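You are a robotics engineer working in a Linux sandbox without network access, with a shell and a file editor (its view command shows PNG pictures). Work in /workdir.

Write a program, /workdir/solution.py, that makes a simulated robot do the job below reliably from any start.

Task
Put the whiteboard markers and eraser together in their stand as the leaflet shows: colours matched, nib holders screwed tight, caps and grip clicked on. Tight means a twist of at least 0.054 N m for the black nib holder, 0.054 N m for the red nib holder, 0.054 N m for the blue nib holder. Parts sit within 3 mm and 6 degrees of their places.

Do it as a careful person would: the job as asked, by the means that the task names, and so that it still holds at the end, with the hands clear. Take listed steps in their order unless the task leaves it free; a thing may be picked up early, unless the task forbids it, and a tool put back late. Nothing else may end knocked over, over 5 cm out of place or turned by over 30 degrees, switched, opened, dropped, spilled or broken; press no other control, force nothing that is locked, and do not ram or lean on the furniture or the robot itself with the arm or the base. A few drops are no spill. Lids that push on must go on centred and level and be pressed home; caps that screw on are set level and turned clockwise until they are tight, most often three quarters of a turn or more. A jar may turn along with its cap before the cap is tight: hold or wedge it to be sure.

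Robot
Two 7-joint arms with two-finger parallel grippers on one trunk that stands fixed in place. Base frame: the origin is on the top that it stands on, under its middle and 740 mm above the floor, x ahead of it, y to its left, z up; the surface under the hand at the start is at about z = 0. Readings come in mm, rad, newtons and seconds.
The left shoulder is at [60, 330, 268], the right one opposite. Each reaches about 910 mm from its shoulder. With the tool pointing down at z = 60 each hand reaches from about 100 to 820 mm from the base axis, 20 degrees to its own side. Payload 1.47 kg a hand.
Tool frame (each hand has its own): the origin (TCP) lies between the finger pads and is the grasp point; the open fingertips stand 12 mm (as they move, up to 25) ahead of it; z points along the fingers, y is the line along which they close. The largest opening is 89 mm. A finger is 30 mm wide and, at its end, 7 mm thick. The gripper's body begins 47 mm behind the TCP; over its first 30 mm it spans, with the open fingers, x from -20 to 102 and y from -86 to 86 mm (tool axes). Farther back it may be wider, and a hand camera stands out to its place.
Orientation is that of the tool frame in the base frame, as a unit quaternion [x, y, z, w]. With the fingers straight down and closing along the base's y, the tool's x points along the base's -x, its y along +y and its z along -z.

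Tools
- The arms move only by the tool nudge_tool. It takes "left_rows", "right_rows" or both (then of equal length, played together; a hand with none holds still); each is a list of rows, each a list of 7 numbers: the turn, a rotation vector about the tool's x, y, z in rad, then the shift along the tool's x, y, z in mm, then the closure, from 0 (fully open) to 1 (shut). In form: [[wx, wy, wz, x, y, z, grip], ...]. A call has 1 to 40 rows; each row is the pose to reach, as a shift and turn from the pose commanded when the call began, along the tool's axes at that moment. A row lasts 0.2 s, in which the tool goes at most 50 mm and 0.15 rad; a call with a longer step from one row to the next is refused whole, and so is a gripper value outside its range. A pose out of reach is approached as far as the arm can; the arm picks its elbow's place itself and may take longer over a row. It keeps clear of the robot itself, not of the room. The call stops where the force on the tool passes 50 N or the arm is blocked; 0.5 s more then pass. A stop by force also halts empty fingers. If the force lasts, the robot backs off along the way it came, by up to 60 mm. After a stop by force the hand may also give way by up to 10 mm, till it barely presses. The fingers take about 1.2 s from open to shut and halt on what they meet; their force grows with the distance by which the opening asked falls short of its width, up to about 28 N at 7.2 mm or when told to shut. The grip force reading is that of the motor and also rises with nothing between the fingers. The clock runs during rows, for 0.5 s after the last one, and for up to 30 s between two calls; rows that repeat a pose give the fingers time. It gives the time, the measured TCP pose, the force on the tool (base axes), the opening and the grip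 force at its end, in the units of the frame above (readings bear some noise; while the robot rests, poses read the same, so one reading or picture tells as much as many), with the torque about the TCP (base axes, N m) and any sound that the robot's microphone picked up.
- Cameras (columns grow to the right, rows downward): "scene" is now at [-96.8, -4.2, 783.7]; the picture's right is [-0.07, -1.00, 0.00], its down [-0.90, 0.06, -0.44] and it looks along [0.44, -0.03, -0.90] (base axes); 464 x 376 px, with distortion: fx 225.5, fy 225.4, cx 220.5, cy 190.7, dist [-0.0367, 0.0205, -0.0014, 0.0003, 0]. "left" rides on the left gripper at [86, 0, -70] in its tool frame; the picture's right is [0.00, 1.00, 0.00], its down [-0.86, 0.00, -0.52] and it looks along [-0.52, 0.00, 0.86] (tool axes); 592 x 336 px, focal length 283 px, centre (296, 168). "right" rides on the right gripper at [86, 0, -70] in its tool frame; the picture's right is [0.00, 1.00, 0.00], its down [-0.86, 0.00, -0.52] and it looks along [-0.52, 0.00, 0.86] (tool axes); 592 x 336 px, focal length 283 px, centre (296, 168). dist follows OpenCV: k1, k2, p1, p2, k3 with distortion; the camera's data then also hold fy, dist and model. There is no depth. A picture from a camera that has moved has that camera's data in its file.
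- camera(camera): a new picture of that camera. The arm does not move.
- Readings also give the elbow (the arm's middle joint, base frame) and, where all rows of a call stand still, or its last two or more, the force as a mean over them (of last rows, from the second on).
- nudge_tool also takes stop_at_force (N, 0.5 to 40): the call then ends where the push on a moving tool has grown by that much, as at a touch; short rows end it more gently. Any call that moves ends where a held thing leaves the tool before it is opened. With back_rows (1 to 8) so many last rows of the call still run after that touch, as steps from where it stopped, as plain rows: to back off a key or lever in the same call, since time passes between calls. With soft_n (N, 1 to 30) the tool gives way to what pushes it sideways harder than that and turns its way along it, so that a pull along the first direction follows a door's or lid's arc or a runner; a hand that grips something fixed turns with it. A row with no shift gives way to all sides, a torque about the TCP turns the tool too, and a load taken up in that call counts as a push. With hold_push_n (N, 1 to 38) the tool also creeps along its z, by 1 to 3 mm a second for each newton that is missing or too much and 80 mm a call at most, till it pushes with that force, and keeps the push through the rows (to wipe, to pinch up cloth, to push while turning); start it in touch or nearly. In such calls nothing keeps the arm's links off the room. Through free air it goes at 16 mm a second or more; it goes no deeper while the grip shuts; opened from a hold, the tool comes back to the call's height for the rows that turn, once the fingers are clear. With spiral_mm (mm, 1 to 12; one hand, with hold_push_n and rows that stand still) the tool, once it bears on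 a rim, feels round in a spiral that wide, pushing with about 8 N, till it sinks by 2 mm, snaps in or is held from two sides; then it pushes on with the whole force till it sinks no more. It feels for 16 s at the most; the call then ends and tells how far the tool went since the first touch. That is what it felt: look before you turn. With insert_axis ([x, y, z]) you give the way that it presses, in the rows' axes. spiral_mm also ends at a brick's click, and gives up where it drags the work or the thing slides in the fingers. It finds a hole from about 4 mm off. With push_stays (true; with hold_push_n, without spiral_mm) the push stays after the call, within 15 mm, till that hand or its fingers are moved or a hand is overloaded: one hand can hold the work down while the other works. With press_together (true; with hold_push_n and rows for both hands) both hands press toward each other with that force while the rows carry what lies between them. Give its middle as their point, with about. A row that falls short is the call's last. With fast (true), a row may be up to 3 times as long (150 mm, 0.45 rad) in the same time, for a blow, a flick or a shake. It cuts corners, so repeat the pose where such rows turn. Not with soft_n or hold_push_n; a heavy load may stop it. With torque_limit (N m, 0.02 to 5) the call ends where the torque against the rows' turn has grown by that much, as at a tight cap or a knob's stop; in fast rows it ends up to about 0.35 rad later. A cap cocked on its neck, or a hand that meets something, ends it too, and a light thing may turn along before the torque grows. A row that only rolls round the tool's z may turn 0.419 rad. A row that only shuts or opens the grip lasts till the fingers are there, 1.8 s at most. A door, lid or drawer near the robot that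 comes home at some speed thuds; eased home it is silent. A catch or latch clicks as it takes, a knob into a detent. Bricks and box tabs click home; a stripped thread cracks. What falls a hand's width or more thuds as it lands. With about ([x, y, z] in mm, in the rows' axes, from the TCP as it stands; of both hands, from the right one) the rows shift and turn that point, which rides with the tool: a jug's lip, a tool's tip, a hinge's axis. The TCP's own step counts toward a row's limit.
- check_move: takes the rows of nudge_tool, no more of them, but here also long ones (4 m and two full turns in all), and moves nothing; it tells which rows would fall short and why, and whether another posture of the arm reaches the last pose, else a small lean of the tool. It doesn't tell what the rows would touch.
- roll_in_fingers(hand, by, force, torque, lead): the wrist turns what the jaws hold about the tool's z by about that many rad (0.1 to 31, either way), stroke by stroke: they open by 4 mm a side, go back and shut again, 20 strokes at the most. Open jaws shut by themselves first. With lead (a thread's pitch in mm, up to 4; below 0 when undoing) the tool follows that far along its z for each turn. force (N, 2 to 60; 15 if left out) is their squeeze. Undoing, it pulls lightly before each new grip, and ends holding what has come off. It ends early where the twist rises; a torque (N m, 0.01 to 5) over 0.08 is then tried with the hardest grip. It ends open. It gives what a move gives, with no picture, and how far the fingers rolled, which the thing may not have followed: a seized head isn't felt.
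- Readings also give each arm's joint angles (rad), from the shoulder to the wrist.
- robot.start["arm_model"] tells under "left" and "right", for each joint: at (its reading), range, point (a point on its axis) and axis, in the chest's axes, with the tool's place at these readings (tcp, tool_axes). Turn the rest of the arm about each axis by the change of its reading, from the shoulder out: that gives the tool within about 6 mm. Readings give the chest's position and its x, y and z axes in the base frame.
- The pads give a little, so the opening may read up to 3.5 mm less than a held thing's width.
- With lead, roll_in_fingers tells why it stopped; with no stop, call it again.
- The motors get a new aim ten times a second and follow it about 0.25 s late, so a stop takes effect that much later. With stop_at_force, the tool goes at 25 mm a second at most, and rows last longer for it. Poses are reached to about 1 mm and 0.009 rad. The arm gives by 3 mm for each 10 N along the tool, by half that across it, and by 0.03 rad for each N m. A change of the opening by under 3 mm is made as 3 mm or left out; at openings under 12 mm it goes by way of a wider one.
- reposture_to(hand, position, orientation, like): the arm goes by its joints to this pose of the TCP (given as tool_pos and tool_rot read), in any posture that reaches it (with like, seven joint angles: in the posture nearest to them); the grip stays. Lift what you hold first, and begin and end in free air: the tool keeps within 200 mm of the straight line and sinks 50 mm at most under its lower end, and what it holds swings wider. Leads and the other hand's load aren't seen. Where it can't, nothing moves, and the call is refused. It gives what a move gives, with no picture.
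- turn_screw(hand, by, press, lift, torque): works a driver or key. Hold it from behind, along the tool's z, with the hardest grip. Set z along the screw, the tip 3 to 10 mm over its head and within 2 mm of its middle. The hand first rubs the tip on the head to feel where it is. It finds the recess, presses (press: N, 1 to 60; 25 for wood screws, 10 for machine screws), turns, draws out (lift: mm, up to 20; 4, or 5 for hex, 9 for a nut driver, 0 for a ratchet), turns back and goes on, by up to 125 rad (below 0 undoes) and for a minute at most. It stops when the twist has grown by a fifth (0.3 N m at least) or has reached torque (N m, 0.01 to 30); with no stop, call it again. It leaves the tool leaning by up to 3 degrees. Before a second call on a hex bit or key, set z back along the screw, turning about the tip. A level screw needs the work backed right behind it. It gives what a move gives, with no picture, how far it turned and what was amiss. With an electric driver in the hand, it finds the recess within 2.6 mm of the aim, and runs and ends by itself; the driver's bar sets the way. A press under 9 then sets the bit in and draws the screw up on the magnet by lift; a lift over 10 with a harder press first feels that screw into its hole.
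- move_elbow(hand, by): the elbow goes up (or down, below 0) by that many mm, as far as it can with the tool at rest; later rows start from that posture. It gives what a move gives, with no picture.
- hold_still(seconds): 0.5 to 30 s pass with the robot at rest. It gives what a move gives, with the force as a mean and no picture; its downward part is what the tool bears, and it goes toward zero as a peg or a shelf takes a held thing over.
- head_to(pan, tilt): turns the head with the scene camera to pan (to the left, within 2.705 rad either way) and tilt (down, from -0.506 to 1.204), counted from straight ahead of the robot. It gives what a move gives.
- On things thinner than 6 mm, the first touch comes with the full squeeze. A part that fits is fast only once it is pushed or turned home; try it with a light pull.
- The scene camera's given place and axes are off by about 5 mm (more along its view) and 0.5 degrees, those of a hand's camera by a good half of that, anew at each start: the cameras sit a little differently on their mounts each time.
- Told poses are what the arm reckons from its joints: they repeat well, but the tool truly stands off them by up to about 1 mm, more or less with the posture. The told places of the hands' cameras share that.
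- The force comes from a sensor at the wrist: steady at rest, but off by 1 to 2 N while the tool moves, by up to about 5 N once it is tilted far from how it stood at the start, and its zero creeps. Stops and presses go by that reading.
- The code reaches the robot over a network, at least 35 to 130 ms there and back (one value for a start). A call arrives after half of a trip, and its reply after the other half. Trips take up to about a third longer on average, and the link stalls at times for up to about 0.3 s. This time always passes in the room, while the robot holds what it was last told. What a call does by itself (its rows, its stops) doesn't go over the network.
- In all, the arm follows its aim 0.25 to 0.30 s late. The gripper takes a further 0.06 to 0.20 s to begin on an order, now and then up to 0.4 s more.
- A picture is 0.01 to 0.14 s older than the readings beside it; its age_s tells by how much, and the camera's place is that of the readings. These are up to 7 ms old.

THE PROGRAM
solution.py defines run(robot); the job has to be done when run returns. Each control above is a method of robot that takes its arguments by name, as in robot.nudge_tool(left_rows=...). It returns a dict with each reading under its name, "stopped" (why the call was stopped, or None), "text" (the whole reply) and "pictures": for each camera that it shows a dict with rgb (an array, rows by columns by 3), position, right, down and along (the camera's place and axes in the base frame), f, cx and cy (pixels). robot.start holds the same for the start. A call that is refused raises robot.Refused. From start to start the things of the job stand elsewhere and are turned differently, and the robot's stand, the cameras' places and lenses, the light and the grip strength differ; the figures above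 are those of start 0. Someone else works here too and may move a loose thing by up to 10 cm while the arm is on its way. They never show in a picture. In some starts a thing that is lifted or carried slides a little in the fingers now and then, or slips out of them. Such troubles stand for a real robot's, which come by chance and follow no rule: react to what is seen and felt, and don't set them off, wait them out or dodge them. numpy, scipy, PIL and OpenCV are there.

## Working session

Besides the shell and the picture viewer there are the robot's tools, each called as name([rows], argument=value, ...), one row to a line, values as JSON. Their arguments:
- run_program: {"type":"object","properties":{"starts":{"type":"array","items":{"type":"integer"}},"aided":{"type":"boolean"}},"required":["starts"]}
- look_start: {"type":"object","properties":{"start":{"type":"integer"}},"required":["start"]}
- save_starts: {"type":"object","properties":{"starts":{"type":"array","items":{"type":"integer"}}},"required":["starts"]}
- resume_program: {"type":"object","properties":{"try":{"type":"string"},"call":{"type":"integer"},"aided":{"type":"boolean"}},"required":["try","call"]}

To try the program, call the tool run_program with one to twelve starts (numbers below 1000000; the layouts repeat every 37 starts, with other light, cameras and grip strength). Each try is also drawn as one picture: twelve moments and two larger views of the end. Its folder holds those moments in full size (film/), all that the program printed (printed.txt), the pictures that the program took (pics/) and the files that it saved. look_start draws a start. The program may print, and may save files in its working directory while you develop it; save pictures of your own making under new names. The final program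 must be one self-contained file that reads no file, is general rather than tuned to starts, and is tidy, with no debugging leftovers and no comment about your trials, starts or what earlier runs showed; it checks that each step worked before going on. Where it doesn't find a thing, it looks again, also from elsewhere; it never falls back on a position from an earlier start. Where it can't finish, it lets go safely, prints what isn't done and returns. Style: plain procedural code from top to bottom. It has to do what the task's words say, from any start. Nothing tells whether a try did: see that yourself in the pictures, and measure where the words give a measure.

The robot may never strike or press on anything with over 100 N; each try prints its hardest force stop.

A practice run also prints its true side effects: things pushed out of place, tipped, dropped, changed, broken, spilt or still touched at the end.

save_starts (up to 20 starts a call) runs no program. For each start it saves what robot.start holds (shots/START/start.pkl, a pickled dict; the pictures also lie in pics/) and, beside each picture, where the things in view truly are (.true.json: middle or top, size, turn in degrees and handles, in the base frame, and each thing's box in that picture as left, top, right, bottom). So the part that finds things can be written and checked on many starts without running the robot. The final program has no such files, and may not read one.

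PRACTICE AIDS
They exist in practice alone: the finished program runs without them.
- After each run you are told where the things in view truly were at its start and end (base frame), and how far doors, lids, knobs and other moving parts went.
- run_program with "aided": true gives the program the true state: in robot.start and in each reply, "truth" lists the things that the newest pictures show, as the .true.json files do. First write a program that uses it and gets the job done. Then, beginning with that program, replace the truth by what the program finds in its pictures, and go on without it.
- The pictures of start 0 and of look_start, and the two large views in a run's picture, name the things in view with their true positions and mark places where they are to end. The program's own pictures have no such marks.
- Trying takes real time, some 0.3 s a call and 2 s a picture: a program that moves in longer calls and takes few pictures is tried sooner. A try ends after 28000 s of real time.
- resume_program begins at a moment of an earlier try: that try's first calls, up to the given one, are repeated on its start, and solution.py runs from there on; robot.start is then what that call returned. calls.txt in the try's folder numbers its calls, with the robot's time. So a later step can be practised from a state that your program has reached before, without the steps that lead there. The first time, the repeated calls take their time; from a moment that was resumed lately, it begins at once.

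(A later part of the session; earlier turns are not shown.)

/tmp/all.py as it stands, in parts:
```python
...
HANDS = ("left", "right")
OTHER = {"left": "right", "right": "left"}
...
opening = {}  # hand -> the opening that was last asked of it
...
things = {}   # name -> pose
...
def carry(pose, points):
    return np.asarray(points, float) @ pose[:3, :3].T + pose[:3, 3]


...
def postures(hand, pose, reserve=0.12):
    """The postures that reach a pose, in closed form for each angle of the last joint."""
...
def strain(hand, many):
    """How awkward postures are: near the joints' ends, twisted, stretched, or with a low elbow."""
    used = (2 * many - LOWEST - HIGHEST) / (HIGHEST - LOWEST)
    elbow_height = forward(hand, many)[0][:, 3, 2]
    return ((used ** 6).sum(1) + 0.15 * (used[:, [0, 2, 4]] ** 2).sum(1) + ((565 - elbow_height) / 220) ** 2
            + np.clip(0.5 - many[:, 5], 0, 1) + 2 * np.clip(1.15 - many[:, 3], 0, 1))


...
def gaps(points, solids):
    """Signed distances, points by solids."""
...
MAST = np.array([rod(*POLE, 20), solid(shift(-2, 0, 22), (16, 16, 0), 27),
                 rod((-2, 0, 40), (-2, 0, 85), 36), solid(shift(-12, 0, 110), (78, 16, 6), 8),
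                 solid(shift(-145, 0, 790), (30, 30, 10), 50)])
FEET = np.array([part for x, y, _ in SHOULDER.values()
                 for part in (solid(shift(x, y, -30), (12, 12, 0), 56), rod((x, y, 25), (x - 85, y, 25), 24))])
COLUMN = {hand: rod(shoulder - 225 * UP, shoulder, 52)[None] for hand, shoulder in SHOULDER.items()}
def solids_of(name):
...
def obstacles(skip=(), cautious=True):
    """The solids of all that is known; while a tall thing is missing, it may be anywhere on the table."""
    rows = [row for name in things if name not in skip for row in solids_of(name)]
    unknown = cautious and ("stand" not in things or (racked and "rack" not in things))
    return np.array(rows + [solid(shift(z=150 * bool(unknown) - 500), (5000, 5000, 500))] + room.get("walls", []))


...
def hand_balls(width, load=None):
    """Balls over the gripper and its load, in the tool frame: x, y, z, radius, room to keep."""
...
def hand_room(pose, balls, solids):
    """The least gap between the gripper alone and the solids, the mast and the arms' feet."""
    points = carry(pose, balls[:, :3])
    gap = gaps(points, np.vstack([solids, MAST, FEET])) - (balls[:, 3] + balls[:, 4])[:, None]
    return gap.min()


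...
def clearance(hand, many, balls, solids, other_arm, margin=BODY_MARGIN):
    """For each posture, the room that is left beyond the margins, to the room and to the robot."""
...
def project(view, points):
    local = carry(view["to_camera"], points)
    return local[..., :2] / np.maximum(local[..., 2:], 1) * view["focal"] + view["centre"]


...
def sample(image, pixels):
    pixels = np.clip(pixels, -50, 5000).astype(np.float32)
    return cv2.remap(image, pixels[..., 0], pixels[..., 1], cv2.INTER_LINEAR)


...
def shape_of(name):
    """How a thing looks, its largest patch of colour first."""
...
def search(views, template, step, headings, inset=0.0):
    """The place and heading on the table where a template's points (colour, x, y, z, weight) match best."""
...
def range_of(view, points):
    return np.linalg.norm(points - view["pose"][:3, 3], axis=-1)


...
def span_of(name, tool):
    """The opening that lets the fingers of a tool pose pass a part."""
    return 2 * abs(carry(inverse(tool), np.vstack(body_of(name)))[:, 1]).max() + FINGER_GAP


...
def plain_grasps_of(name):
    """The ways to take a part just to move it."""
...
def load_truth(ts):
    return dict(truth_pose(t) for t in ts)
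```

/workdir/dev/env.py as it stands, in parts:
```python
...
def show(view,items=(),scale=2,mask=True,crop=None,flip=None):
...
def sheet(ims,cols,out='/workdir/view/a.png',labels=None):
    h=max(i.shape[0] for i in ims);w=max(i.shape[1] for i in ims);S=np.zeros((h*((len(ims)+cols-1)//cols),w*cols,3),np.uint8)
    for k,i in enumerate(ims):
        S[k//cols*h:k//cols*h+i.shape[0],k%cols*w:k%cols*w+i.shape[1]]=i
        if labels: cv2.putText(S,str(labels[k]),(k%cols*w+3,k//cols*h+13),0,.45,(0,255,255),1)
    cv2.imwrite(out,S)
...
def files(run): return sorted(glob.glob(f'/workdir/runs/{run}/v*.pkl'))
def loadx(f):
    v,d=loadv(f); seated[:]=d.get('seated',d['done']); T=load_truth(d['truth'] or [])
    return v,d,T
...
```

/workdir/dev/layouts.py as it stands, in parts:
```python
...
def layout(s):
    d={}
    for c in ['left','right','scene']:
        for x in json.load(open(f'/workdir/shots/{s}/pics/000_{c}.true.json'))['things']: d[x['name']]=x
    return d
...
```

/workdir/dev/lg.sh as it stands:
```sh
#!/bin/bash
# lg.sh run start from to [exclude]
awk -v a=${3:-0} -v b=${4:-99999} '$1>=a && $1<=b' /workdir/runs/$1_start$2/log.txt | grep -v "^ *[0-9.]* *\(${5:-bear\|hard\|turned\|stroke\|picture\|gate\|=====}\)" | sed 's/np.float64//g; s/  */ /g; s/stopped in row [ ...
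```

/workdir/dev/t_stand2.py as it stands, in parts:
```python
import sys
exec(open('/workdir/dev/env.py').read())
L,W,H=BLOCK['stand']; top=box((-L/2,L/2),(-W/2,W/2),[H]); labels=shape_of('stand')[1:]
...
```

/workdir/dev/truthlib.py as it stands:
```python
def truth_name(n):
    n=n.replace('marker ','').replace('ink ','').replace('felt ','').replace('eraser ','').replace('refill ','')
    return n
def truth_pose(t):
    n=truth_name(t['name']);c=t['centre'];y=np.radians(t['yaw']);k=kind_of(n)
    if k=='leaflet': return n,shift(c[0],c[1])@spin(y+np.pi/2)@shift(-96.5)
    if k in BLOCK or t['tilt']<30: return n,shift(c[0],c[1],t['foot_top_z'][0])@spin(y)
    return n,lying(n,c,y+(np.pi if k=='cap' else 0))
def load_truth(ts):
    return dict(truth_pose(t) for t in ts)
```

View /workdir/view/a.png

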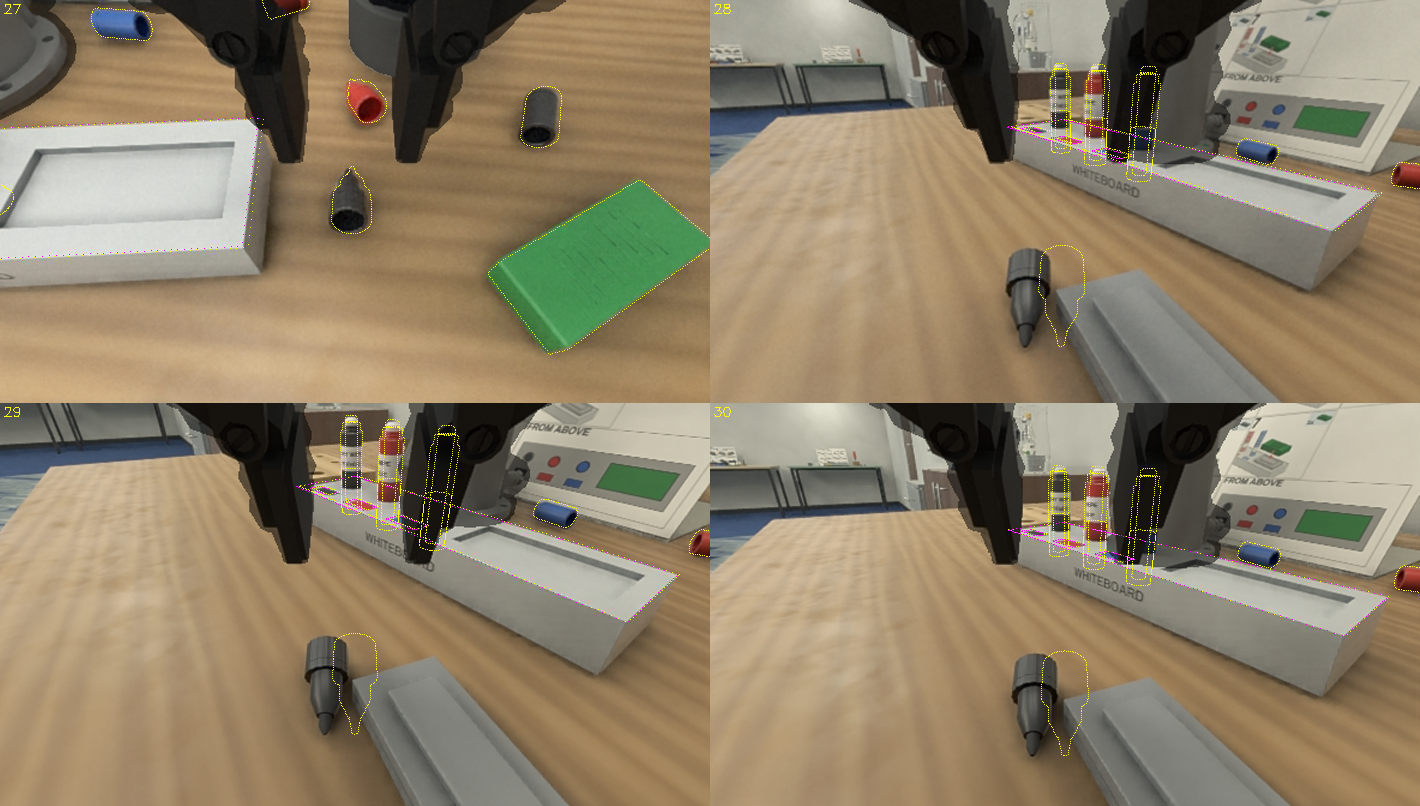

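```bash
cd /workdir; grep -n "pad" runs/030_start38/log.txt | cut -c1-120 | head -20; cat src/40_vision.py
```

```text
26:  30.0    noted pad ['[ 2.7  0.6 -2. ]'] r 397 
212: 475.1 gone pad [378.73 -11.4   -0.  ]
213: 475.1    noted pad ['[ 2.  -1.3 -2. ]'] r 261 
413: 821.9    noted pad ['[ 1.3 -0.4 -2. ]'] r 222 
793:1505.7 ===== pad
794:1505.7 plan pad left (0.0, np.float64(0.26), np.float64(0.99))
796:1513.5    noted pad ['[ 1.7  0.4 -2. ]'] r 190 
797:1520.2 gripped pad left 44.0 [0.31 0.31 0.13] [-0.9  0.   0.2]
801:1537.3 down pad True [ 0.1  -0.37  0.  ] [-0.3  0.1  1. ] 44.0
804:1540.0    shown pad 1.00
# ----------------------------------------------------------------------------------------- vision
# A shape is a list of (colour, pieces); a piece is a set of points whose convex hull is solid.

def ramp(values, zero, one):
    return np.clip((values - zero) / (one - zero), 0, 1)


def colour_maps(camera, rgb):
    """The picture balanced on the table's wood, and how much each pixel is of each colour."""
    smooth = cv2.GaussianBlur(rgb.astype(np.float32), (0, 0), 0.7) + 1
    red, green, blue = smooth.transpose(2, 0, 1)
    wooden = (red > 1.13 * green) & (red < 1.6 * green) & (blue > 0.48 * green) & (blue < 0.78 * green) & (green > 35)
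    if wooden.mean() > 0.08 or camera not in balance:
        balance[camera] = WOOD / np.median(smooth[wooden], 0) if wooden.any() else np.full(3, 1 / 85)
    gains = balance[camera].astype(np.float32)
    level = smooth.mean(2) * gains[1]
    red, green, blue = np.log(smooth * gains + 0.06).transpose(2, 0, 1)
    warmth = red - blue
    maps = {"red": ramp(red - green, 0.45, 0.65), "blue": ramp(warmth, -0.1, -0.3) * ramp(blue - green, 0, 0.1),
            "green": ramp(np.minimum(green - red, green - blue), 0.08, 0.22)}
    dull = (1 - maps["red"]) * (1 - maps["blue"]) * (1 - maps["green"])
    plain = dull * ramp(warmth, 0.43, 0.29)
    wood = dull * ramp(warmth, 0.33, 0.47) * ramp(level, 0.3, 0.45)
    shaded = dull * (ramp(level, 0.55, 0.42) + ramp(level, 0.3, 0.2)) / 2
    maps.update(plain=plain, black=np.maximum(plain * ramp(level, 1.0, 0.75), shaded),
                light=plain * ramp(level, 0.95, 1.25), dark=ramp(level, 0.7, 0.45), wood=wood, any=1 - wood)
    return cv2.GaussianBlur(rgb * gains, (0, 0), 0.5), maps


def project(view, points):
    local = carry(view["to_camera"], points)
    return local[..., :2] / np.maximum(local[..., 2:], 1) * view["focal"] + view["centre"]


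def on_level(view, pixels, height):
    """Where the rays through pixels meet a level."""
    rays = (np.asarray(pixels, float) - view["centre"]) / view["focal"]
    rays = np.concatenate([rays, np.ones(rays.shape[:-1] + (1,))], -1) @ view["pose"][:3, :3].T
    eye = view["pose"][:3, 3]
    return eye + rays * ((height - eye[2]) / np.minimum(rays[..., 2], -0.02))[..., None]


def sample(image, pixels):
    pixels = np.clip(pixels, -50, 5000).astype(np.float32)
    return cv2.remap(image, pixels[..., 0], pixels[..., 1], cv2.INTER_LINEAR)


def covered(view, pieces, grow=0):
    """The pixels that convex pieces cover."""
    mask = np.zeros(view["rgb"].shape[:2], np.uint8)
    for piece in pieces:
        piece = piece[carry(view["to_camera"], piece)[:, 2] > 8]
        if len(piece) > 2:
            corners = np.clip(project(view, piece), -4000, 4000) * 8
            cv2.fillConvexPoly(mask, cv2.convexHull(corners.round().astype(np.int32)), 1, shift=3)
    if grow:
        mask = cv2.dilate(mask, cv2.getStructuringElement(cv2.MORPH_ELLIPSE, (2 * grow + 1,) * 2))
    return mask.astype(np.float32)


def box(x, y, z):
    return np.array(list(itertools.product(x, y, z)), float)


def rings(profile, x=0.0, y=0.0):
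    angles = np.linspace(0, 2 * np.pi, 24, endpoint=False)
    return np.array([(x + r * np.cos(a), y + r * np.sin(a), z) for z, r in profile for a in angles])


BALL = rings([(-1, 0), (-0.7, 0.74), (0, 1.03), (0.7, 0.74), (1, 0)])[::2]


def finger_pads(width):
    tips, half = fingertips(width) - 0.5, width / 2 + 0.7
    rim = [(end * x, tips - back) for end in (1, -1) for x, back in ((15.4, 42), (15.4, 3.2), (14.5, 1), (12.3, 0))]
    return [np.array([(x, side * y, z) for x, z in rim for y in (half, half + 6.2)]) for side in (1, -1)]


def robot_pieces(camera):
    pieces = [carry(frame(row[:3], row[3:12].reshape(3, 3)),
                    (box(*zip(-row[12:15], row[12:15]))[:, None] + BALL * row[15]).reshape(-1, 3))
              for row in np.vstack([MAST[2:4], FEET[1::2]])]
    pieces += [rings([(0, 49), (47, 49)], -2)] + [rings([(0, 65), (11, 65)], x, y) for x, y, _ in SHOULDER.values()]
    pieces += [spot + BALL * 28 for spot in np.linspace(*POLE, 25)]
    for hand in HANDS:
        width = width_of(hand)
        balls = hand_balls(width)
        if hand == camera:
            balls = balls[balls[:, 4] > 0][len(PALM_BALLS):]
            pieces += [carry(tool_of(hand), pad) for pad in finger_pads(width)]
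            shank = np.vstack([box((-16, 16), (width / 2, width / 2 + thick), [fingertips(width) - back])
                               for thick, back in ((7, 9), (13, 70))])
            pieces += [carry(tool_of(hand), shank * (1, side, 1)) for side in (1, -1)]
        centres, radii, _ = arm_balls(hand, joints_of(hand)[None], balls)
        pieces += [centre + BALL * (radius + (2 if hand == camera else 6)) for centre, radius in zip(centres[0], radii)]
    return pieces


def prepare(camera, picture):
    rgb, focal = picture["rgb"], np.array([picture["f"], picture.get("fy", picture["f"])])
    centre = np.array([picture["cx"], picture["cy"]]) - 0.5
    within = np.ones(rgb.shape[:2], np.float32)
    if "dist" in picture:
        lens = np.array([[focal[0], 0, centre[0]], [0, focal[1], centre[1]], [0, 0, 1]])
        rgb, within = (cv2.undistort(image, lens, np.array(picture["dist"], float)) for image in (rgb, within))
    axes = Rotation.from_matrix(np.column_stack([picture[key] for key in ("right", "down", "along")])).as_matrix()
    pose = frame(picture["position"], axes) @ mounting.get(camera, np.eye(4))
    view = {"camera": camera, "pose": pose, "to_camera": inverse(pose), "focal": focal, "centre": centre}
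    view["rgb"], view["maps"] = colour_maps(camera, rgb)
    view["seen"] = (within > 0.99) * (1 - covered(view, robot_pieces(camera), 2))
    return view


def take_picture(robot, camera):
    reply = robot.camera(camera=camera)
    picture = reply["pictures"][camera]
    TRUTH[0] = reply.get("truth")  # dbg
    keep_picture(camera, picture)  # dbg
    if camera not in mounting and opening.get(camera) == FULLY_OPEN:
        calibrate(prepare(camera, picture))
    return prepare(camera, picture)


def shape_of(name):
    """How a thing looks, its largest patch of colour first."""
    kind, colour = kind_of(name), colour_of(name)
    if kind == "leaflet":
        return [("plain", [np.array([(x, y, z) for x, z in ((0, 2), LEAFLET_TOP) for y in (-210, 210)], float)])]
    if kind == "stand":
        (length, width, top), (a, b) = BLOCK[kind], np.array(LABEL_SIZE) / 2
        labels = [(hue, [box((x - a, x + a), (LABEL_ROW - b, LABEL_ROW + b), [top])]) for hue, (x, _) in SOCKETS.items()]
        return [("light", [box((-length / 2, length / 2), (-width / 2, width / 2), [top])])] + labels
    if kind == "rack":
        return [(hue, [piece + (x, y, RACK_FLOOR) for piece in pieces]) for part, (x, y) in slots.items()
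                for hue, pieces in [racked_shape_of(part)]]
    if kind == "barrel":
        return [(colour, [rings([(0, 10.5), (BAND[0], 10.5)])]), ("any", body_of(name, np.eye(4)))]
    if kind == "cartridge":
        return [(colour, [rings([(0, 6), (WHITE_END[0][0], 6)])]), ("light", [rings(WHITE_END)])]
    if kind == "grip":
        length, width, top = BLOCK[kind]
        return [(colour, [np.vstack([box((cut - length / 2, length / 2 - cut), (cut - width / 2, width / 2 - cut), heights)
                                     for cut, heights in ((0.3, (2, top - 2)), (2, (0.5, top)))])])]
    return [(colour, body_of(name, np.eye(4)))]


def racked_shape_of(name):
    """What shows well of a part in the rack, or of its empty slot."""
    if name not in racked:
        return "dark", [rings([(BLOCK["rack"][2] - RACK_FLOOR, thickness_of(name) / 2 + 0.6)])]
    if kind_of(name) == "cartridge":
        return shape_of(name)[1]
    return "any", [np.maximum(piece, (-99, -99, BAND[0])) for piece in body_of(name, np.eye(4))]


def body_of(name, pose=None):
    """Convex pieces, in the base frame, of all that a thing hides."""
    kind, pose = kind_of(name), things[name] if pose is None else pose
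    if kind in BLOCK:
        length, width, height = BLOCK[kind]
        pieces = [box((-length / 2, length / 2), (-width / 2, width / 2), (0, height))]
    elif kind == "leaflet":
        pieces = [np.vstack([shape_of(name)[0][1][0], box([LEAFLET_FOOT], (-210, 210), [0])])]
    else:
        pieces = [rings(piece) for piece in PROFILE[kind]]
    return [carry(pose, piece) for piece in pieces]


def outline(view, pieces, pose, spacing=2.0):
    """Points along the silhouette of a union of pieces, and their outward directions in the picture."""
    hulls = []
    for piece in pieces:
        pixels = np.clip(project(view, carry(pose, piece)), -3000, 3000)
        order = cv2.convexHull(pixels.astype(np.float32), returnPoints=False)[:, 0]
        edges = np.roll(pixels[order], -1, 0) - pixels[order]
        lengths = np.linalg.norm(edges, axis=1) + 1e-9
        hulls.append((piece[order], pixels[order], lengths, edges[:, ::-1] * (1, -1) / lengths[:, None]))
    points, normals = [], []
    for i, (corners, _, lengths, outward) in enumerate(hulls):
        ends = np.cumsum(lengths)
        count = int(np.clip(ends[-1] / spacing, 12, 240))
        along = (np.arange(count) + 0.5) * ends[-1] / count
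        edge = np.searchsorted(ends, along)
        share = (1 - (ends[edge] - along) / lengths[edge])[:, None]
        spots = corners[edge] * (1 - share) + np.roll(corners, -1, 0)[edge] * share
        pixels, keep = project(view, carry(pose, spots)) + outward[edge], np.ones(count, bool)
        for _, rim, _, faces in hulls[:i] + hulls[i + 1:]:
            keep &= (pixels @ faces.T - (rim * faces).sum(1)).max(1) > 0
        points.append(spots[keep])
        normals.append(outward[edge][keep])
    return np.vstack(points), np.vstack(normals)


def edges_of(view, seen, shape, pose, span):
    """For outline points that are in sight: where they are, their normals, and how far off their edge lies."""
    steps = np.arange(-span - 3, span + 3.1, 0.5)
    middle, found = np.arange(6, len(steps) - 6), [np.zeros((1, 7))]
    for colour, pieces in shape:
        points, normals = outline(view, pieces, pose)
        if not len(points):
            continue
        points = carry(pose, points)
        lines = project(view, points)[:, None] + normals[:, None] * steps[:, None]
        sight, member, rgb = sample(seen, lines), sample(view["maps"][colour], lines), sample(view["rgb"], lines)
        change = np.linalg.norm(rgb[:, 2:] - rgb[:, :-2], axis=2)
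        leaving = sum(member[:, middle - k] - member[:, middle + k] for k in (3, 4, 5)) / 3
        merit = ramp(leaving, 0.25, 0.7) * change[:, middle - 1] * (sight[:, middle - 3] * sight[:, middle + 3] > 0.9)
        best = np.argmax(merit / (1 + (steps[middle] / (span + 1)) ** 2), 1)
        around = middle[best][:, None] + np.arange(-2, 3)
        weights = np.take_along_axis(change, around - 1, 1) ** 3 + 1e-12
        offsets = np.where(merit.max(1) > 0.015, (steps[around] * weights).sum(1) / weights.sum(1), np.nan)
        in_sight = (sight[:, len(steps) // 2] > 0.9) & (carry(view["to_camera"], points)[:, 2] > 20)
        found.append(np.c_[points, normals, offsets, in_sight])
    found = np.vstack(found)
    return found[found[:, 6] > 0, :6], found[:, 6].mean()


def fit(view, shape, pose, pivot, leeway, seen=None, spans=(8, 5, 3, 2, 2)):
    """Move a pose about a pivot, by about the leeway (3 shifts, 3 turns), till the shape lies on the picture.

    Gives the pose, the share of the outline in sight that found its edge, and the share that is in sight.
    """
    seen, leeway = view["seen"] if seen is None else seen, np.array(leeway, float) + 1e-6
    change, moved, support, sight = np.zeros(6), pose, 0.0, 0.0
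    for span in spans:
        edges, sight = edges_of(view, seen, shape, moved, span)
        hits = edges[np.isfinite(edges[:, 5])]
        if len(hits) < 6:
            return moved, 0.0, sight
        points, normals, offsets = hits[:, :3], hits[:, 3:5], hits[:, 5]
        motions = list(pivot[:3, :3].T) + [np.cross(axis, points - pivot[:3, 3]) for axis in pivot[:3, :3].T]
        pixels = project(view, points)
        slopes = np.column_stack([((project(view, points + 1e-3 * motion) - pixels) * normals).sum(1) * 1e3
                                  for motion in motions])
        step = np.zeros(6)
        for scale in (0.8, 0.4, 0.25):
            weights = 0.3 / (1 + ((offsets - slopes @ step) / max(scale * span, 0.6)) ** 2) ** 2
            step = np.linalg.solve((slopes.T * weights) @ slopes + np.diag(leeway ** -2),
                                   (slopes.T * weights) @ offsets - change / leeway ** 2)
        change += step
        moved = pivot @ frame(change[:3], Rotation.from_rotvec(change[3:]).as_matrix()) @ inverse(pivot) @ pose
        support = (abs(offsets - slopes @ step) < 1.3).sum() / len(edges)
    return moved, support, sight


def fit_on_table(view, shape, pose, middle, seen=None, spans=(8, 5, 3, 2, 2)):
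    return fit(view, shape, pose, frame(middle), (10, 10, 0, 0, 0, 0.3), seen, spans)


def calibrate(view):
    """Correct a hand camera's place by where it sees its own open fingers."""
    hand = view["camera"]
    tool, shape = tool_of(hand), [("black", finger_pads(width_of(hand)))]
    tips = covered(view, [carry(tool, np.maximum(pad, (-99, -99, 1))) for pad in shape[0][1]], 14)
    tips *= 1 - covered(view, [carry(tool, box((14, 16), (side * 49, side * 60), (-30, -5))) for side in (1, -1)], 10)
    seeming, support, _ = fit(view, shape, tool, view["pose"], (3, 3, 3, 0.004, 0.004, 0.005), tips, (12, 8, 4, 2, 2))
    note("calibrate", hand, "%.2f" % support, (inverse(tool) @ seeming)[:3, 3])  # dbg
    if support > 0.5:
        mounting[hand] = view["to_camera"] @ tool @ inverse(seeming) @ view["pose"]


def over_table(points, inset=0.0):
    pose, half = room["table"]
    return (abs(carry(inverse(pose), points)[..., :2]) < half - inset).all(-1)


def search(views, template, step, headings, inset=0.0):
    """The place and heading on the table where a template's points (colour, x, y, z, weight) match best."""
    pad = int(max(np.hypot(x, y) for _, x, y, _, _ in template) / step) + 2
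    pose, half = room["table"]
    corners = carry(pose, box((-half[0], half[0]), (-half[1], half[1]), [0]))
    xs, ys = (np.arange(corners[:, i].min() - pad * step, corners[:, i].max() + pad * step, step) for i in (0, 1))
    grid = np.stack(np.meshgrid(xs, ys, [0.0], indexing="ij"), -1)[:, :, 0]
    evidence = {}
    for height in {z for _, _, _, z, _ in template}:
        pixels = [project(view, grid + height * UP) for view in views]
        sights = [sample(view["seen"], spots) / np.linalg.norm(grid - view["pose"][:3, 3], axis=2) ** 2 * 1e6
                  for view, spots in zip(views, pixels)]
        for colour in {hue for hue, _, _, z, _ in template if z == height}:
            total = sum((2 * sample(view["maps"][colour], spots) - 1) * sight for view, spots, sight in zip(views, pixels, sights))
            evidence[colour, height] = (total / (sum(sights) + 0.05)).astype(np.float32)
    inner = grid[pad:-pad, pad:-pad]
    allowed, best = over_table(inner, inset), (-np.inf, None)
    for heading in headings:
        score = np.zeros(inner.shape[:2], np.float32)
        for colour, x, y, z, weight in template:
            i, j = np.round(rotation_z(heading)[:2, :2] @ (x, y) / step).astype(int) + pad
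            score += weight * evidence[colour, z][i:i + score.shape[0], j:j + score.shape[1]]
        score[~allowed] = -np.inf
        if score.max() > best[0]:
            best = score.max(), frame(inner.reshape(-1, 3)[score.argmax()]) @ spin(heading)
    return best[0] / sum(abs(point[4]) for point in template), best[1]


def find_table(views):
    xs = np.arange(-1300, 1301, 8.0)
    grid = np.stack(np.meshgrid(xs + 300, xs, [0.0], indexing="ij"), -1)[:, :, 0]
    wood, hidden = np.zeros(grid.shape[:2], bool), np.hypot(grid[..., 0], grid[..., 1]) < 1000
    for view in views:
        pixels = project(view, grid)
        sight = sample(view["seen"], pixels) > 0.5
        wood |= sight & (sample(view["maps"]["wood"] * (1 - view["maps"]["dark"]), pixels) > 0.7)
        hidden &= ~sight
    wood = cv2.morphologyEx(wood.astype(np.uint8), cv2.MORPH_OPEN, np.ones((5, 5), np.uint8))
    _, labels = cv2.connectedComponents(cv2.dilate(wood | hidden, np.ones((5, 5), np.uint8)))
    top = (wood > 0) & (labels == np.bincount(labels[wood > 0]).argmax())
    centre, size, angle = cv2.minAreaRect(grid[top][:, :2].astype(np.float32))
    room["table"] = shift(*centre) @ spin(np.radians(angle)), np.array(size) / 2


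def find_leaflet(views):
    """Find the leaflet; the wall is behind it, and furniture may stand at the table's ends."""
    slope, edge = LEAFLET_TOP[0] / LEAFLET_TOP[1], LEAFLET_WIDTH / 2
    across = np.linspace(20 - edge, edge - 20, 9)
    template = [("light", z * slope, y, z, 1) for z in (14, 90, 170, 250) for y in across]
    template += [("wood", -16, y, 0, 1.5) for y in across]
    template += [("wood", z * slope, y, z, 2.5) for z in (14, 50, 90) for y in (-edge - 16, edge + 16)]
    score, pose = search(views, template, 10, np.radians(np.arange(0, 360, 4)), 120)
    note("leaflet", "%.2f" % score)  # dbg
    if score < 0.3:
        return
    for view in views:
        better, support, sight = fit_on_table(view, shape_of("leaflet"), pose, pose[:3, 3], spans=(5, 3, 2))
        if support * sight > 0.25 and distance(better, pose) < 30:
            pose = better
    things["leaflet"] = pose
    table, half = room["table"]
    sides = [(table @ spin(k * np.pi / 2), half[k % 2]) for k in range(4)]
    back = int(np.argmax([side[:3, 0] @ pose[:3, 0] for side, _ in sides]))
    room["walls"] = [solid(sides[back][0] @ shift(sides[back][1] + 1020), (1000, 3000, 3000))]
    room["walls"] += [solid(side @ shift(out + 1150), (1000, 3000, 300)) for side, out in sides[1 - back % 2::2]]
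```

```bash
cd /workdir; grep -h "tracked" runs/02[6-9]*/log.txt runs/030*/log.txt | awk '{printf "%s %s %s %.2f %.2f\n",$3,$4,(NF>6?$5:""),$(NF-1),$NF}' | sort | awk '{printf "%s | ", $0}'; echo; grep -n "red cap" runs/030_start38/log.txt | cut -c1-120 | head -20; cat dev/sub.py
```

```text
black nib holder 0.00 0.65 | black nib holder 0.03 0.99 | black nib holder 0.16 0.99 | black nib holder 0.17 0.99 | black nib holder 0.18 0.99 | black nib holder 0.22 0.99 | black nib holder 0.23 0.99 | black nib holder 0.23 0.99 | black nib holder 0.28 0.99 | blue cap  0.97 0.84 | blue cap  0.98 0.84 | red cap  0.97 0.80 | red cap  0.97 0.99 | red cartridge  0.62 0.99 | red nib holder 0.75 0.99 | red nib holder 0.84 0.67 | 
38:  32.7 find 1 red cap spot [ 350. -350.   10.] doubt 1191
42:  39.2 find 1 red cap spot [-75. -50.  10.] doubt 1036
45:  48.7    noted red cap ['[-0.7  1.4 -0.5]'] r 432 
97: 177.7    noted red cap ['[ 3.   0.3 -0.5]'] r 346 
638:1251.9 ===== red cap
641:1269.1    shade red cap 0.44 0.73
642:1269.1    noted red cap ['[ 1.6 -0.8 -0.5]'] r 196 oriented
643:1269.1 plan red cap None (0.2, np.float64(0.74), np.float64(0.91))
644:1269.1 find 1 red cap spot [-25. -75.  10.] doubt 1631
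647:1271.7    noted red cap ['[ 1.6 -1.  -0.5]'] r 266 
649:1273.5    shade red cap 0.42 0.77
650:1273.5    noted red cap ['[ 1.7 -0.5 -0.5]'] r 195 oriented
651:1273.5 plan red cap None (0.2, np.float64(0.74), np.float64(0.91))
652:1273.5 find 1 red cap spot [ -25. -125.   10.] doubt 1629
656:1277.7    shade red cap 0.47 0.59
657:1277.7    noted red cap ['[ 1.8 -0.8 -0.5]'] r 285 oriented
658:1277.7 plan red cap None (0.2, np.float64(0.74), np.float64(0.91))
659:1277.7 find 1 red cap spot [-25. -75.  10.] doubt 1629
662:1280.1    noted red cap ['[ 1.7 -1.1 -0.5]'] r 269 
664:1281.9    shade red cap 0.43 0.77
def sub(f,a,b,n=1):
    s=open('/workdir/src/'+f).read();assert a in s,(f,a);open('/workdir/src/'+f,'w').write(s.replace(a,b,n))
```

```bash
cd /workdir; cat > dev/t_a.py <<'E'
exec(open('/workdir/dev/env.py').read())
import re
L=open('/workdir/runs/030_start38/log.txt').read().split('\n')
n=[int(l.split()[2]) for l in L[636:644] if 'picture' in l][-1]
v,d,T=loadx('/workdir/runs/030_start38/v%03d.pkl'%n)
name='red cap'
for h in HANDS: opening[h]=88
print(n,things[name],{k:things[k][:3,3] for k in things if k not in seated})
for pen,tools in plain_grasps_of(name):
  for tool in tools:
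    w=span_of(name,tool); r=hand_room(tool,hand_balls(w),obstacles([name]))
    if r>-3:
        out=[]
        for h in HANDS:
            P=postures(h,tool)
            if len(P):
                ok=strain(h,P)<3.5
                c=clearance(h,P,hand_balls(w),obstacles([name]),COLUMN[OTHER[h]])
                out.append((h,len(P),ok.sum(),round(c[ok].max(),1) if ok.any() else None))
        print('%.2f'%pen,tool[:3,2],'w %.0f room %.1f'%(w,r),out)
sheet([show(v,[(shape_of(name),things[name],(0,255,255))],1.5)],1)
E
python dev/t_a.py
```

```text
55 [[   0.     -0.84   -0.55  -22.21]
 [  -0.     -0.55    0.84 -122.77]
 [  -1.     -0.     -0.     10.5 ]
 [   0.      0.      0.      1.  ]] {'leaflet': array([ -25.47, -353.01,   -0.  ]), 'stand': array([ 185.68, -233.21,   -0.  ]), 'rack': array([ 156.92, -513.81,    0.  ]), 'grip': array([189.18,  87.48,   0.  ]), 'red cap': array([ -22.21, -122.77,   10.5 ]), 'blue cap': array([  11.31, -251.57,   10.5 ]), 'pad': array([308.35, -78.39,  -0.  ])}
0.30 [ 0.16 -0.25 -0.96] w 35 room -2.3 [('left', 185, np.int64(178), np.float64(-21.2)), ('right', 199, np.int64(196), np.float64(-21.2))]
```

View /workdir/view/a.png

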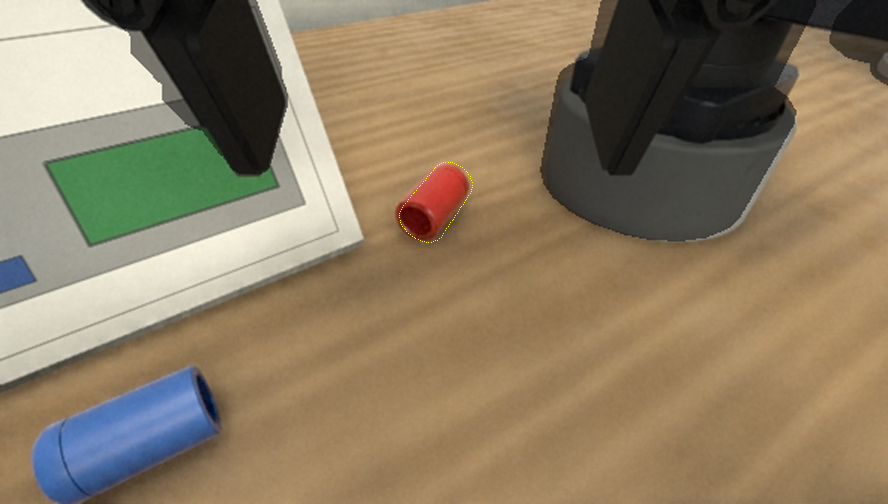

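```bash
cd /workdir; cat >> dev/t_a.py <<'E'
print('leaflet',things['leaflet'][:2,3],np.degrees(yaw(things['leaflet'])))
Lt=load_truth(layout(1).values()); print([ (t['name'],t['centre'],t['yaw']) for t in layout(1).values() if 'leaf' in t['name']])
v2=v
def parts(tool,w):
    b=hand_balls(w);P=carry(tool,b[:,:3]);g=lambda S:(gaps(P,np.array(S))-(b[:,3]+b[:,4])[:,None]).min()
    return np.array([g(solids_of('leaflet')),g(MAST),g(FEET),g(obstacles([name,'leaflet']))])
res=[]
for pen,tools in plain_grasps_of(name):
  for tool in tools:
    w=span_of(name,tool);r=parts(tool,w);res.append((r.min(),pen,tool[:3,2],tool[:3,0],w,r))
for x in sorted(res,key=lambda x:-x[0])[:14]: print('%.1f pen %.2f'%x[:2],*x[2:])
sheet([show(v,[(shape_of(name),things[name],(0,255,255)),(shape_of('leaflet'),things['leaflet'],(0,0,255))],1.5)],1)
E
python dev/t_a.py | tail -17;  grep -h "red cap" runs/029_start1/log.txt | cut -c1-120 | head -20
```

```text
0.30 [ 0.16 -0.25 -0.96] w 35 room -2.3 [('left', 185, np.int64(178), np.float64(-21.2)), ('right', 199, np.int64(196), np.float64(-21.2))]
leaflet [ -25.47 -353.01] 179.8004316223541
[]
-2.3 pen 0.30 [ 0.16 -0.25 -0.96] [ 0.52 -0.8   0.3 ] 35.00000000000003 [ -2.32  -1.83 150.67   3.63]
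-4.7 pen 1.50 [ 0.  0. -1.] [ 0.08 -1.    0.  ] 48.96941488154283 [ -4.68  18.51 104.96   4.13]
-5.1 pen 2.40 [ 0.  0. -1.] [-0.22 -0.98  0.  ] 53.44157417698109 [ -5.08  17.79 109.04   4.84]
-6.9 pen 4.45 [-0.91 -0.1  -0.41] [-0.41 -0.04  0.91] 55.58500618796424 [ -6.95  -4.91 100.84   0.49]
-7.6 pen 3.60 [-0.15 -0.26 -0.96] [-0.48 -0.83  0.3 ] 55.585006187964225 [ -1.    -7.61 136.96   5.91]
-8.4 pen 0.75 [ 0.  0. -1.] [ 0.32 -0.95  0.  ] 42.882597450204585 [ -8.45  20.4  108.87   3.35]
-9.1 pen 3.30 [-0.77  0.15 -0.62] [-0.61  0.12  0.78] 53.44157417698108 [-9.1  15.35 99.05  5.11]
-9.1 pen 4.20 [-0.78 -0.08 -0.62] [-0.62 -0.07  0.78] 55.58500618796424 [ -9.13  -8.72 108.08   5.32]
-9.2 pen 1.05 [ 0.09 -0.28 -0.96] [ 0.31 -0.9   0.3 ] 42.882597450204585 [  4.86  -9.21 147.63   4.16]
-9.4 pen 3.55 [-0.9   0.18 -0.41] [-0.4   0.08  0.91] 53.44157417698108 [-9.4  17.69 86.23  0.72]
-9.4 pen 2.22 [ 0.58 -0.31 -0.75] [-0.66  0.36 -0.66] 48.96941488154283 [ -8.44  -9.45 142.24   4.99]
-9.5 pen 4.20 [-0.2  -0.22 -0.96] [ 0.63  0.72 -0.3 ] 54.948410868387306 [ -0.27  -9.54 136.05   5.81]
-9.8 pen 4.20 [-0.2  -0.22 -0.96] [-0.63 -0.72  0.3 ] 54.94841086838731 [ -9.84   0.82 136.05   5.81]
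-9.9 pen 0.30 [ 0.16 -0.25 -0.96] [-0.52  0.8  -0.3 ] 35.0 [ -2.32  -9.87 150.67   3.63]
  38.0    noted red cap ['[ 3.  -0.7 -0.5]'] r 513 
  82.6    noted red cap ['[ 4.1 -3.7 -0.5]'] r 470 
 119.6    noted red cap ['[ 4.3 -2.9 -0.5]'] r 416 
 171.5    noted red cap ['[ 3.5 -2.  -0.5]'] r 348 
1002.8 ===== red cap
1045.1    shade red cap 0.36 0.75
1045.1    noted red cap ['[-1.3 -0.1 -0.5]'] r 199 oriented
1045.1 plan red cap None (0.0, np.float64(0.43), np.float64(0.78))
1050.9 plan red cap None (0.75, np.float64(0.71), np.float64(0.71))
1056.4    noted red cap ['[-0.4  0.7 -0.5]'] r 185 oriented
1062.8 gripped red cap left 20.7 [0.47 0.14 0.  ] [ 0.4 -0.5 -0.2]
1064.8       hold red cap [ 4.75 -0.26  0.38] 0 w 20.7 nudge_tool
1068.2       hold red cap [ 4.89 -0.48  0.5 ] -7 w 20.7 reposture_to
1069.8       hold red cap [ 4.83 -0.76 -0.3 ] -0 w 20.7 reposture_to
1072.4       hold red cap [ 4.78 -0.52  0.01] -0 w 20.7 nudge_tool
1074.9       hold red cap [ 4.73 -0.02 -0.39] -0 w 20.7 nudge_tool
1078.0 laid red cap [330.   124.97  10.5 ]
1078.0 plan red cap left (0.0, np.float64(0.41), np.float64(0.62))
1082.0    shade red cap 0.87 -0.72
1082.0    noted red cap ['[ 1.   0.4 -0.5]'] r 167 oriented
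```

View /workdir/view/a.png

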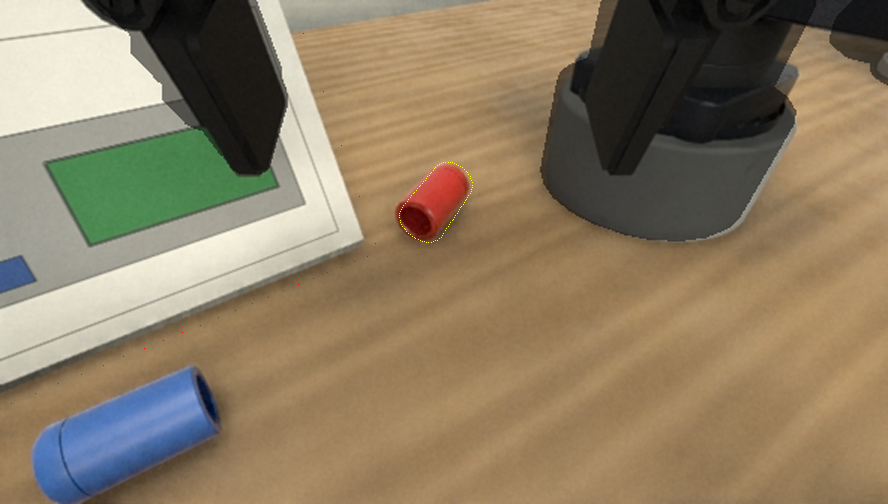

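```bash
cd /workdir; for f in runs/02[5-9]*/log.txt runs/030*/log.txt; do r=$(basename $(dirname $f)); echo "$r lost:$(grep -c LOST $f) gone:$(grep -c ' gone ' $f) holds:$(grep ' hold ' $f | awk '{print $3,$4}' | sort -u | wc -l) $(grep LOST $f | cut -c1-70 | tr '\n' ';')"; done; W=150 dev/lg.sh 030 48 0 9999 | grep -n -A42 "gripped red nib" | head -70
```

```text
025_start0 lost:0 gone:1 holds:4 
025_start2 lost:0 gone:0 holds:4 
026_start1 lost:0 gone:0 holds:0 
026_start13 lost:1 gone:0 holds:143 2751.8 LOST grip [320.   -9.7  44. ];
026_start16 lost:0 gone:0 holds:19 
026_start17 lost:0 gone:0 holds:0 
026_start3 lost:0 gone:0 holds:1 
026_start8 lost:0 gone:0 holds:3 
028_start1 lost:0 gone:2 holds:2 
028_start13 lost:0 gone:0 holds:7 
028_start17 lost:0 gone:0 holds:4 
028_start30 lost:0 gone:0 holds:5 
028_start34 lost:0 gone:0 holds:5 
028_start8 lost:0 gone:0 holds:8 
029_start1 lost:0 gone:0 holds:5 
029_start23 lost:0 gone:0 holds:1 
029_start24 lost:0 gone:0 holds:4 
029_start33 lost:1 gone:0 holds:4  273.9 LOST blue cartridge [270.8 308.2 156.4];
029_start35 lost:0 gone:0 holds:10 
029_start5 lost:0 gone:0 holds:2 
030_start38 lost:0 gone:3 holds:4 
030_start41 lost:0 gone:0 holds:2 
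030_start43 lost:0 gone:0 holds:3 
030_start44 lost:0 gone:0 holds:1 
030_start46 lost:0 gone:0 holds:2 
030_start47 lost:0 gone:0 holds:5 
030_start48 lost:1 gone:1 holds:12  627.7 LOST red nib holder [145.5  20.  110.6];
030_start49 lost:0 gone:0 holds:2 
200: 560.0 gripped red nib holder left 20.3 [-0.06 -0.63 -0.01] [-0.5 0.3 -0.4]
201- 562.0 hold red nib holder [-2.44 0.38 2.02] -0 w 20.3 
202- 564.0 hold red nib holder [-1.66 0.31 4.84] -2 w 18.4 reposture_to
203- 565.8 hold red nib holder [-2.02 0.31 4.8 ] 2 w 18.4 reposture_to
204- 567.0 hold red nib holder [-1.36 0.24 5.28] -0 w 18.4 reposture_to
205- 568.3 hold red nib holder [-1.96 0.86 5.81] 2 w 18.4 reposture_to
206- 570.4 hold red nib holder [-2. 1.13 5.68] 2 w 18.4 
207- 570.4 follow stand [ 0.56 -0.93] 0.1 sup 0.99 agr 1.00 sight 0.19 r 219 steep 0.96
208- 570.4 noted blue nib holder ['[ 2.2 -0.7 0.1]'] r 314 
209- 573.6 hold red nib holder [-2.28 0.98 4.95] 2 w 18.4 
210- 576.5 hold red nib holder [-1.42 1.5 8.65] 21 w 14.1 
211- 576.5 felt True -2.6 [0.3 0.4 0.5]
212- 577.3 hold red nib holder [-1.85 0.94 7.67] 21 w 14.1 
213- 578.4 hold red nib holder [-1.4 0.97 8.15] 21 w 14.1 
214- 580.9 hold red nib holder [-1.81 1.31 7.84] 21 w 14.1 
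215- 580.9 down nib holder True [-0.71 -0.07 10. ] [0.1 0. 1.4] 14.1
216- 581.9 hold red nib holder [-1.49 1.35 8.43] 20 w 14.1 
217- 581.9 tap -0.4 [140.9 19.4] [-0.7 0.4 9.4]
218- 583.5 hold red nib holder [-1.29 0.82 8.09] 20 w 14.1 
219- 583.5 tap -0.7 [139.6 20.9] [-0.8 0.7 9.6]
220- 585.2 hold red nib holder [-1.38 0.52 8.15] 20 w 14.1 
221- 585.2 tap -0.6 [140.6 17.2] [-0.9 0.4 9.9]
222- 586.8 hold red nib holder [-1.55 0.94 8.37] 21 w 14.1 
223- 586.8 tap -0.5 [141.8 21.8] [-1.2 0.7 10.4]
224- 588.5 hold red nib holder [-1.68 1.11 8.77] 21 w 14.1 
225- 588.5 tap -3.8 [138.1 19.7] [ 0.2 0.4 -0.3]
226- 589.6 hold red nib holder [-1.35 1.43 7.65] 21 w 14.1 
227- 589.6 down nib holder True [-4.71 -0.27 5.5 ] [0.1 0.1 1.1] 14.1
228- 590.6 hold red nib holder [-1.87 0.62 8.32] 21 w 14.1 
229- 590.6 tap -0.5 [137.6 19.1] [-0.7 0.5 8.2]
230- 592.3 hold red nib holder [-1.86 1.38 8.04] 21 w 14.1 
231- 592.3 tap -0.6 [136.4 19.4] [-0.4 0.4 9.5]
232- 593.9 hold red nib holder [-1.44 1.28 7.57] 21 w 14.1 
233- 593.9 tap -0.2 [137.1 16.4] [-0.8 1.9 9.8]
234- 595.6 hold red nib holder [-1.23 0.92 7.74] 21 w 14.1 
235- 595.6 tap -0.3 [139.3 20.8] [-0.3 -0.6 8.8]
236- 597.2 hold red nib holder [-0.86 0.73 8.17] 21 w 14.1 
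237- 597.2 tap -0.5 [134.8 18.1] [0.2 1.8 9.3]
238- 598.8 hold red nib holder [-1.25 0.87 8.5 ] 21 w 14.1 
239- 598.8 tap -0.1 [140. 16.9] [-1. 1.8 11.3]
240- 600.4 hold red nib holder [-0.98 0.77 8.42] 21 w 14.1 
241- 600.4 tap -0.3 [137. 22.1] [ 0. -1. 8.7]
242- 602.0 hold red nib holder [-1.43 1.02 8.01] 22 w 14.1 
```

```bash
cd /workdir; grep -h "gripped" runs/02[5-9]*/log.txt runs/030*/log.txt | python3 -c "
import sys,re,collections
d=collections.defaultdict(list)
for l in sys.stdin:
    m=re.search(r'gripped (?:black |red |blue )?(.*?) (left|right) ([\d.]+)',l); d[m[1]].append(float(m[3]))
for k,v in d.items(): print(k,len(v),sorted(v)[:8],max(v))
"; cat > dev/t_b.py <<'E'
exec(open('/workdir/dev/env.py').read())
P=np.array([39,41,10.]);ims=[];ids=[]
for f in files('030_start48')[38:]:
    v,d,T=loadx(f)
    if d['now']['time']<630: continue
    u=project(v,P); 
    if 0<u[0]<592 and 0<u[1]<336 and carry(v['to_camera'],P)[2]>0 and v['camera']!='scene':
        print(f[-7:-4],'r %.0f'%range_of(v,P),'%.2f'%sample(v['seen'],u[None,None])[0,0],end=' | ')
        if len(ims)<18 and range_of(v,P)<520: ims.append(show(v,[],2,crop=(P,90)));ids.append(f[-7:-4])
sheet(ims,6,labels=ids)
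E
python dev/t_b.py
```

```text
barrel 78 [20.3, 20.3, 20.3, 20.3, 20.3, 20.3, 20.3, 20.3] 21.2
cartridge 79 [11.5, 11.6, 11.6, 11.6, 11.6, 11.9, 11.9, 11.9] 12.2
nib holder 97 [0.0, 20.3, 20.3, 20.3, 20.3, 20.3, 20.3, 20.3] 38.1
cap 90 [0.0, 20.3, 20.3, 20.3, 20.3, 20.4, 20.4, 20.4] 21.3
pad 28 [43.9, 43.9, 43.9, 43.9, 43.9, 43.9, 43.9, 43.9] 44.4
grip 43 [0.0, 43.9, 43.9, 43.9, 43.9, 43.9, 43.9, 43.9] 44.1
039 r 580 1.00 | 040 r 391 0.00 | 041 r 433 1.00 | 042 r 611 0.00 | 044 r 415 0.00 | 046 r 475 1.00 | 047 r 460 0.00 | 048 r 387 0.20 | 049 r 512 0.00 | 050 r 388 1.00 | 051 r 460 0.00 | 052 r 390 1.00 | 054 r 345 1.00 | 055 r 278 1.00 | 056 r 367 1.00 | 057 r 495 0.00 | 058 r 443 0.00 | 059 r 333 0.00 | 060 r 718 0.00 | 062 r 391 0.00 | 064 r 455 0.00 | 065 r 423 0.00 | 067 r 431 1.00 | 068 r 484 0.00 | 069 r 500 0.01 | 070 r 361 1.00 | 071 r 383 1.00 | 073 r 378 1.00 | 074 r 573 0.00 | 076 r 492 0.00 | 077 r 399 0.00 | 078 r 483 0.00 | 079 r 271 1.00 | 080 r 280 0.84 | 082 r 283 0.04 | 083 r 334 0.00 | 084 r 485 0.00 | 085 r 377 1.00 | 086 r 535 0.19 | 087 r 659 0.00 | 088 r 390 0.00 | 089 r 413 0.00 | 090 r 440 1.00 | 093 r 473 0.00 | 094 r 406 1.00 | 095 r 265 1.00 | 096 r 356 0.00 | 097 r 467 0.00 | 098 r 423 0.00 | 099 r 402 0.00 | 103 r 381 1.00 | 104 r 425 1.00 | 105 r 377 0.00 | 106 r 403 0.00 | 107 r 463 1.00 | 108 r 517 0.00 | 109 r 501 1.00 | 110 r 460 0.00 | 111 r 502 0.05 | 112 r 470 0.00 | 113 r 386 1.00 | 114 r 271 1.00 | 115 r 374 1.00 | 116 r 403 1.00 | 117 r 287 1.00 | 118 r 303 1.00 | 119 r 366 1.00 | 120 r 428 0.00 | 121 r 600 0.00 | 122 r 392 0.18 | 123 r 712 0.00 | 124 r 422 1.00 | 125 r 415 1.00 | 126 r 377 0.12 | 127 r 417 1.00 | 130 r 470 0.00 | 131 r 384 0.79 | 132 r 404 1.00 | 133 r 649 0.00 | 135 r 514 0.00 | 136 r 495 0.00 | 137 r 471 0.00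 | 138 r 390 1.00 | 139 r 378 1.00 | 140 r 412 0.00 | 142 r 421 1.00 | 143 r 312 0.00 | 144 r 329 1.00 | 145 r 404 0.00 | 146 r 371 0.00 | 147 r 305 1.00 | 148 r 291 1.00 | 152 r 288 0.00 | 153 r 310 0.00 | 154 r 420 1.00 | 156 r 312 0.00 | 
```

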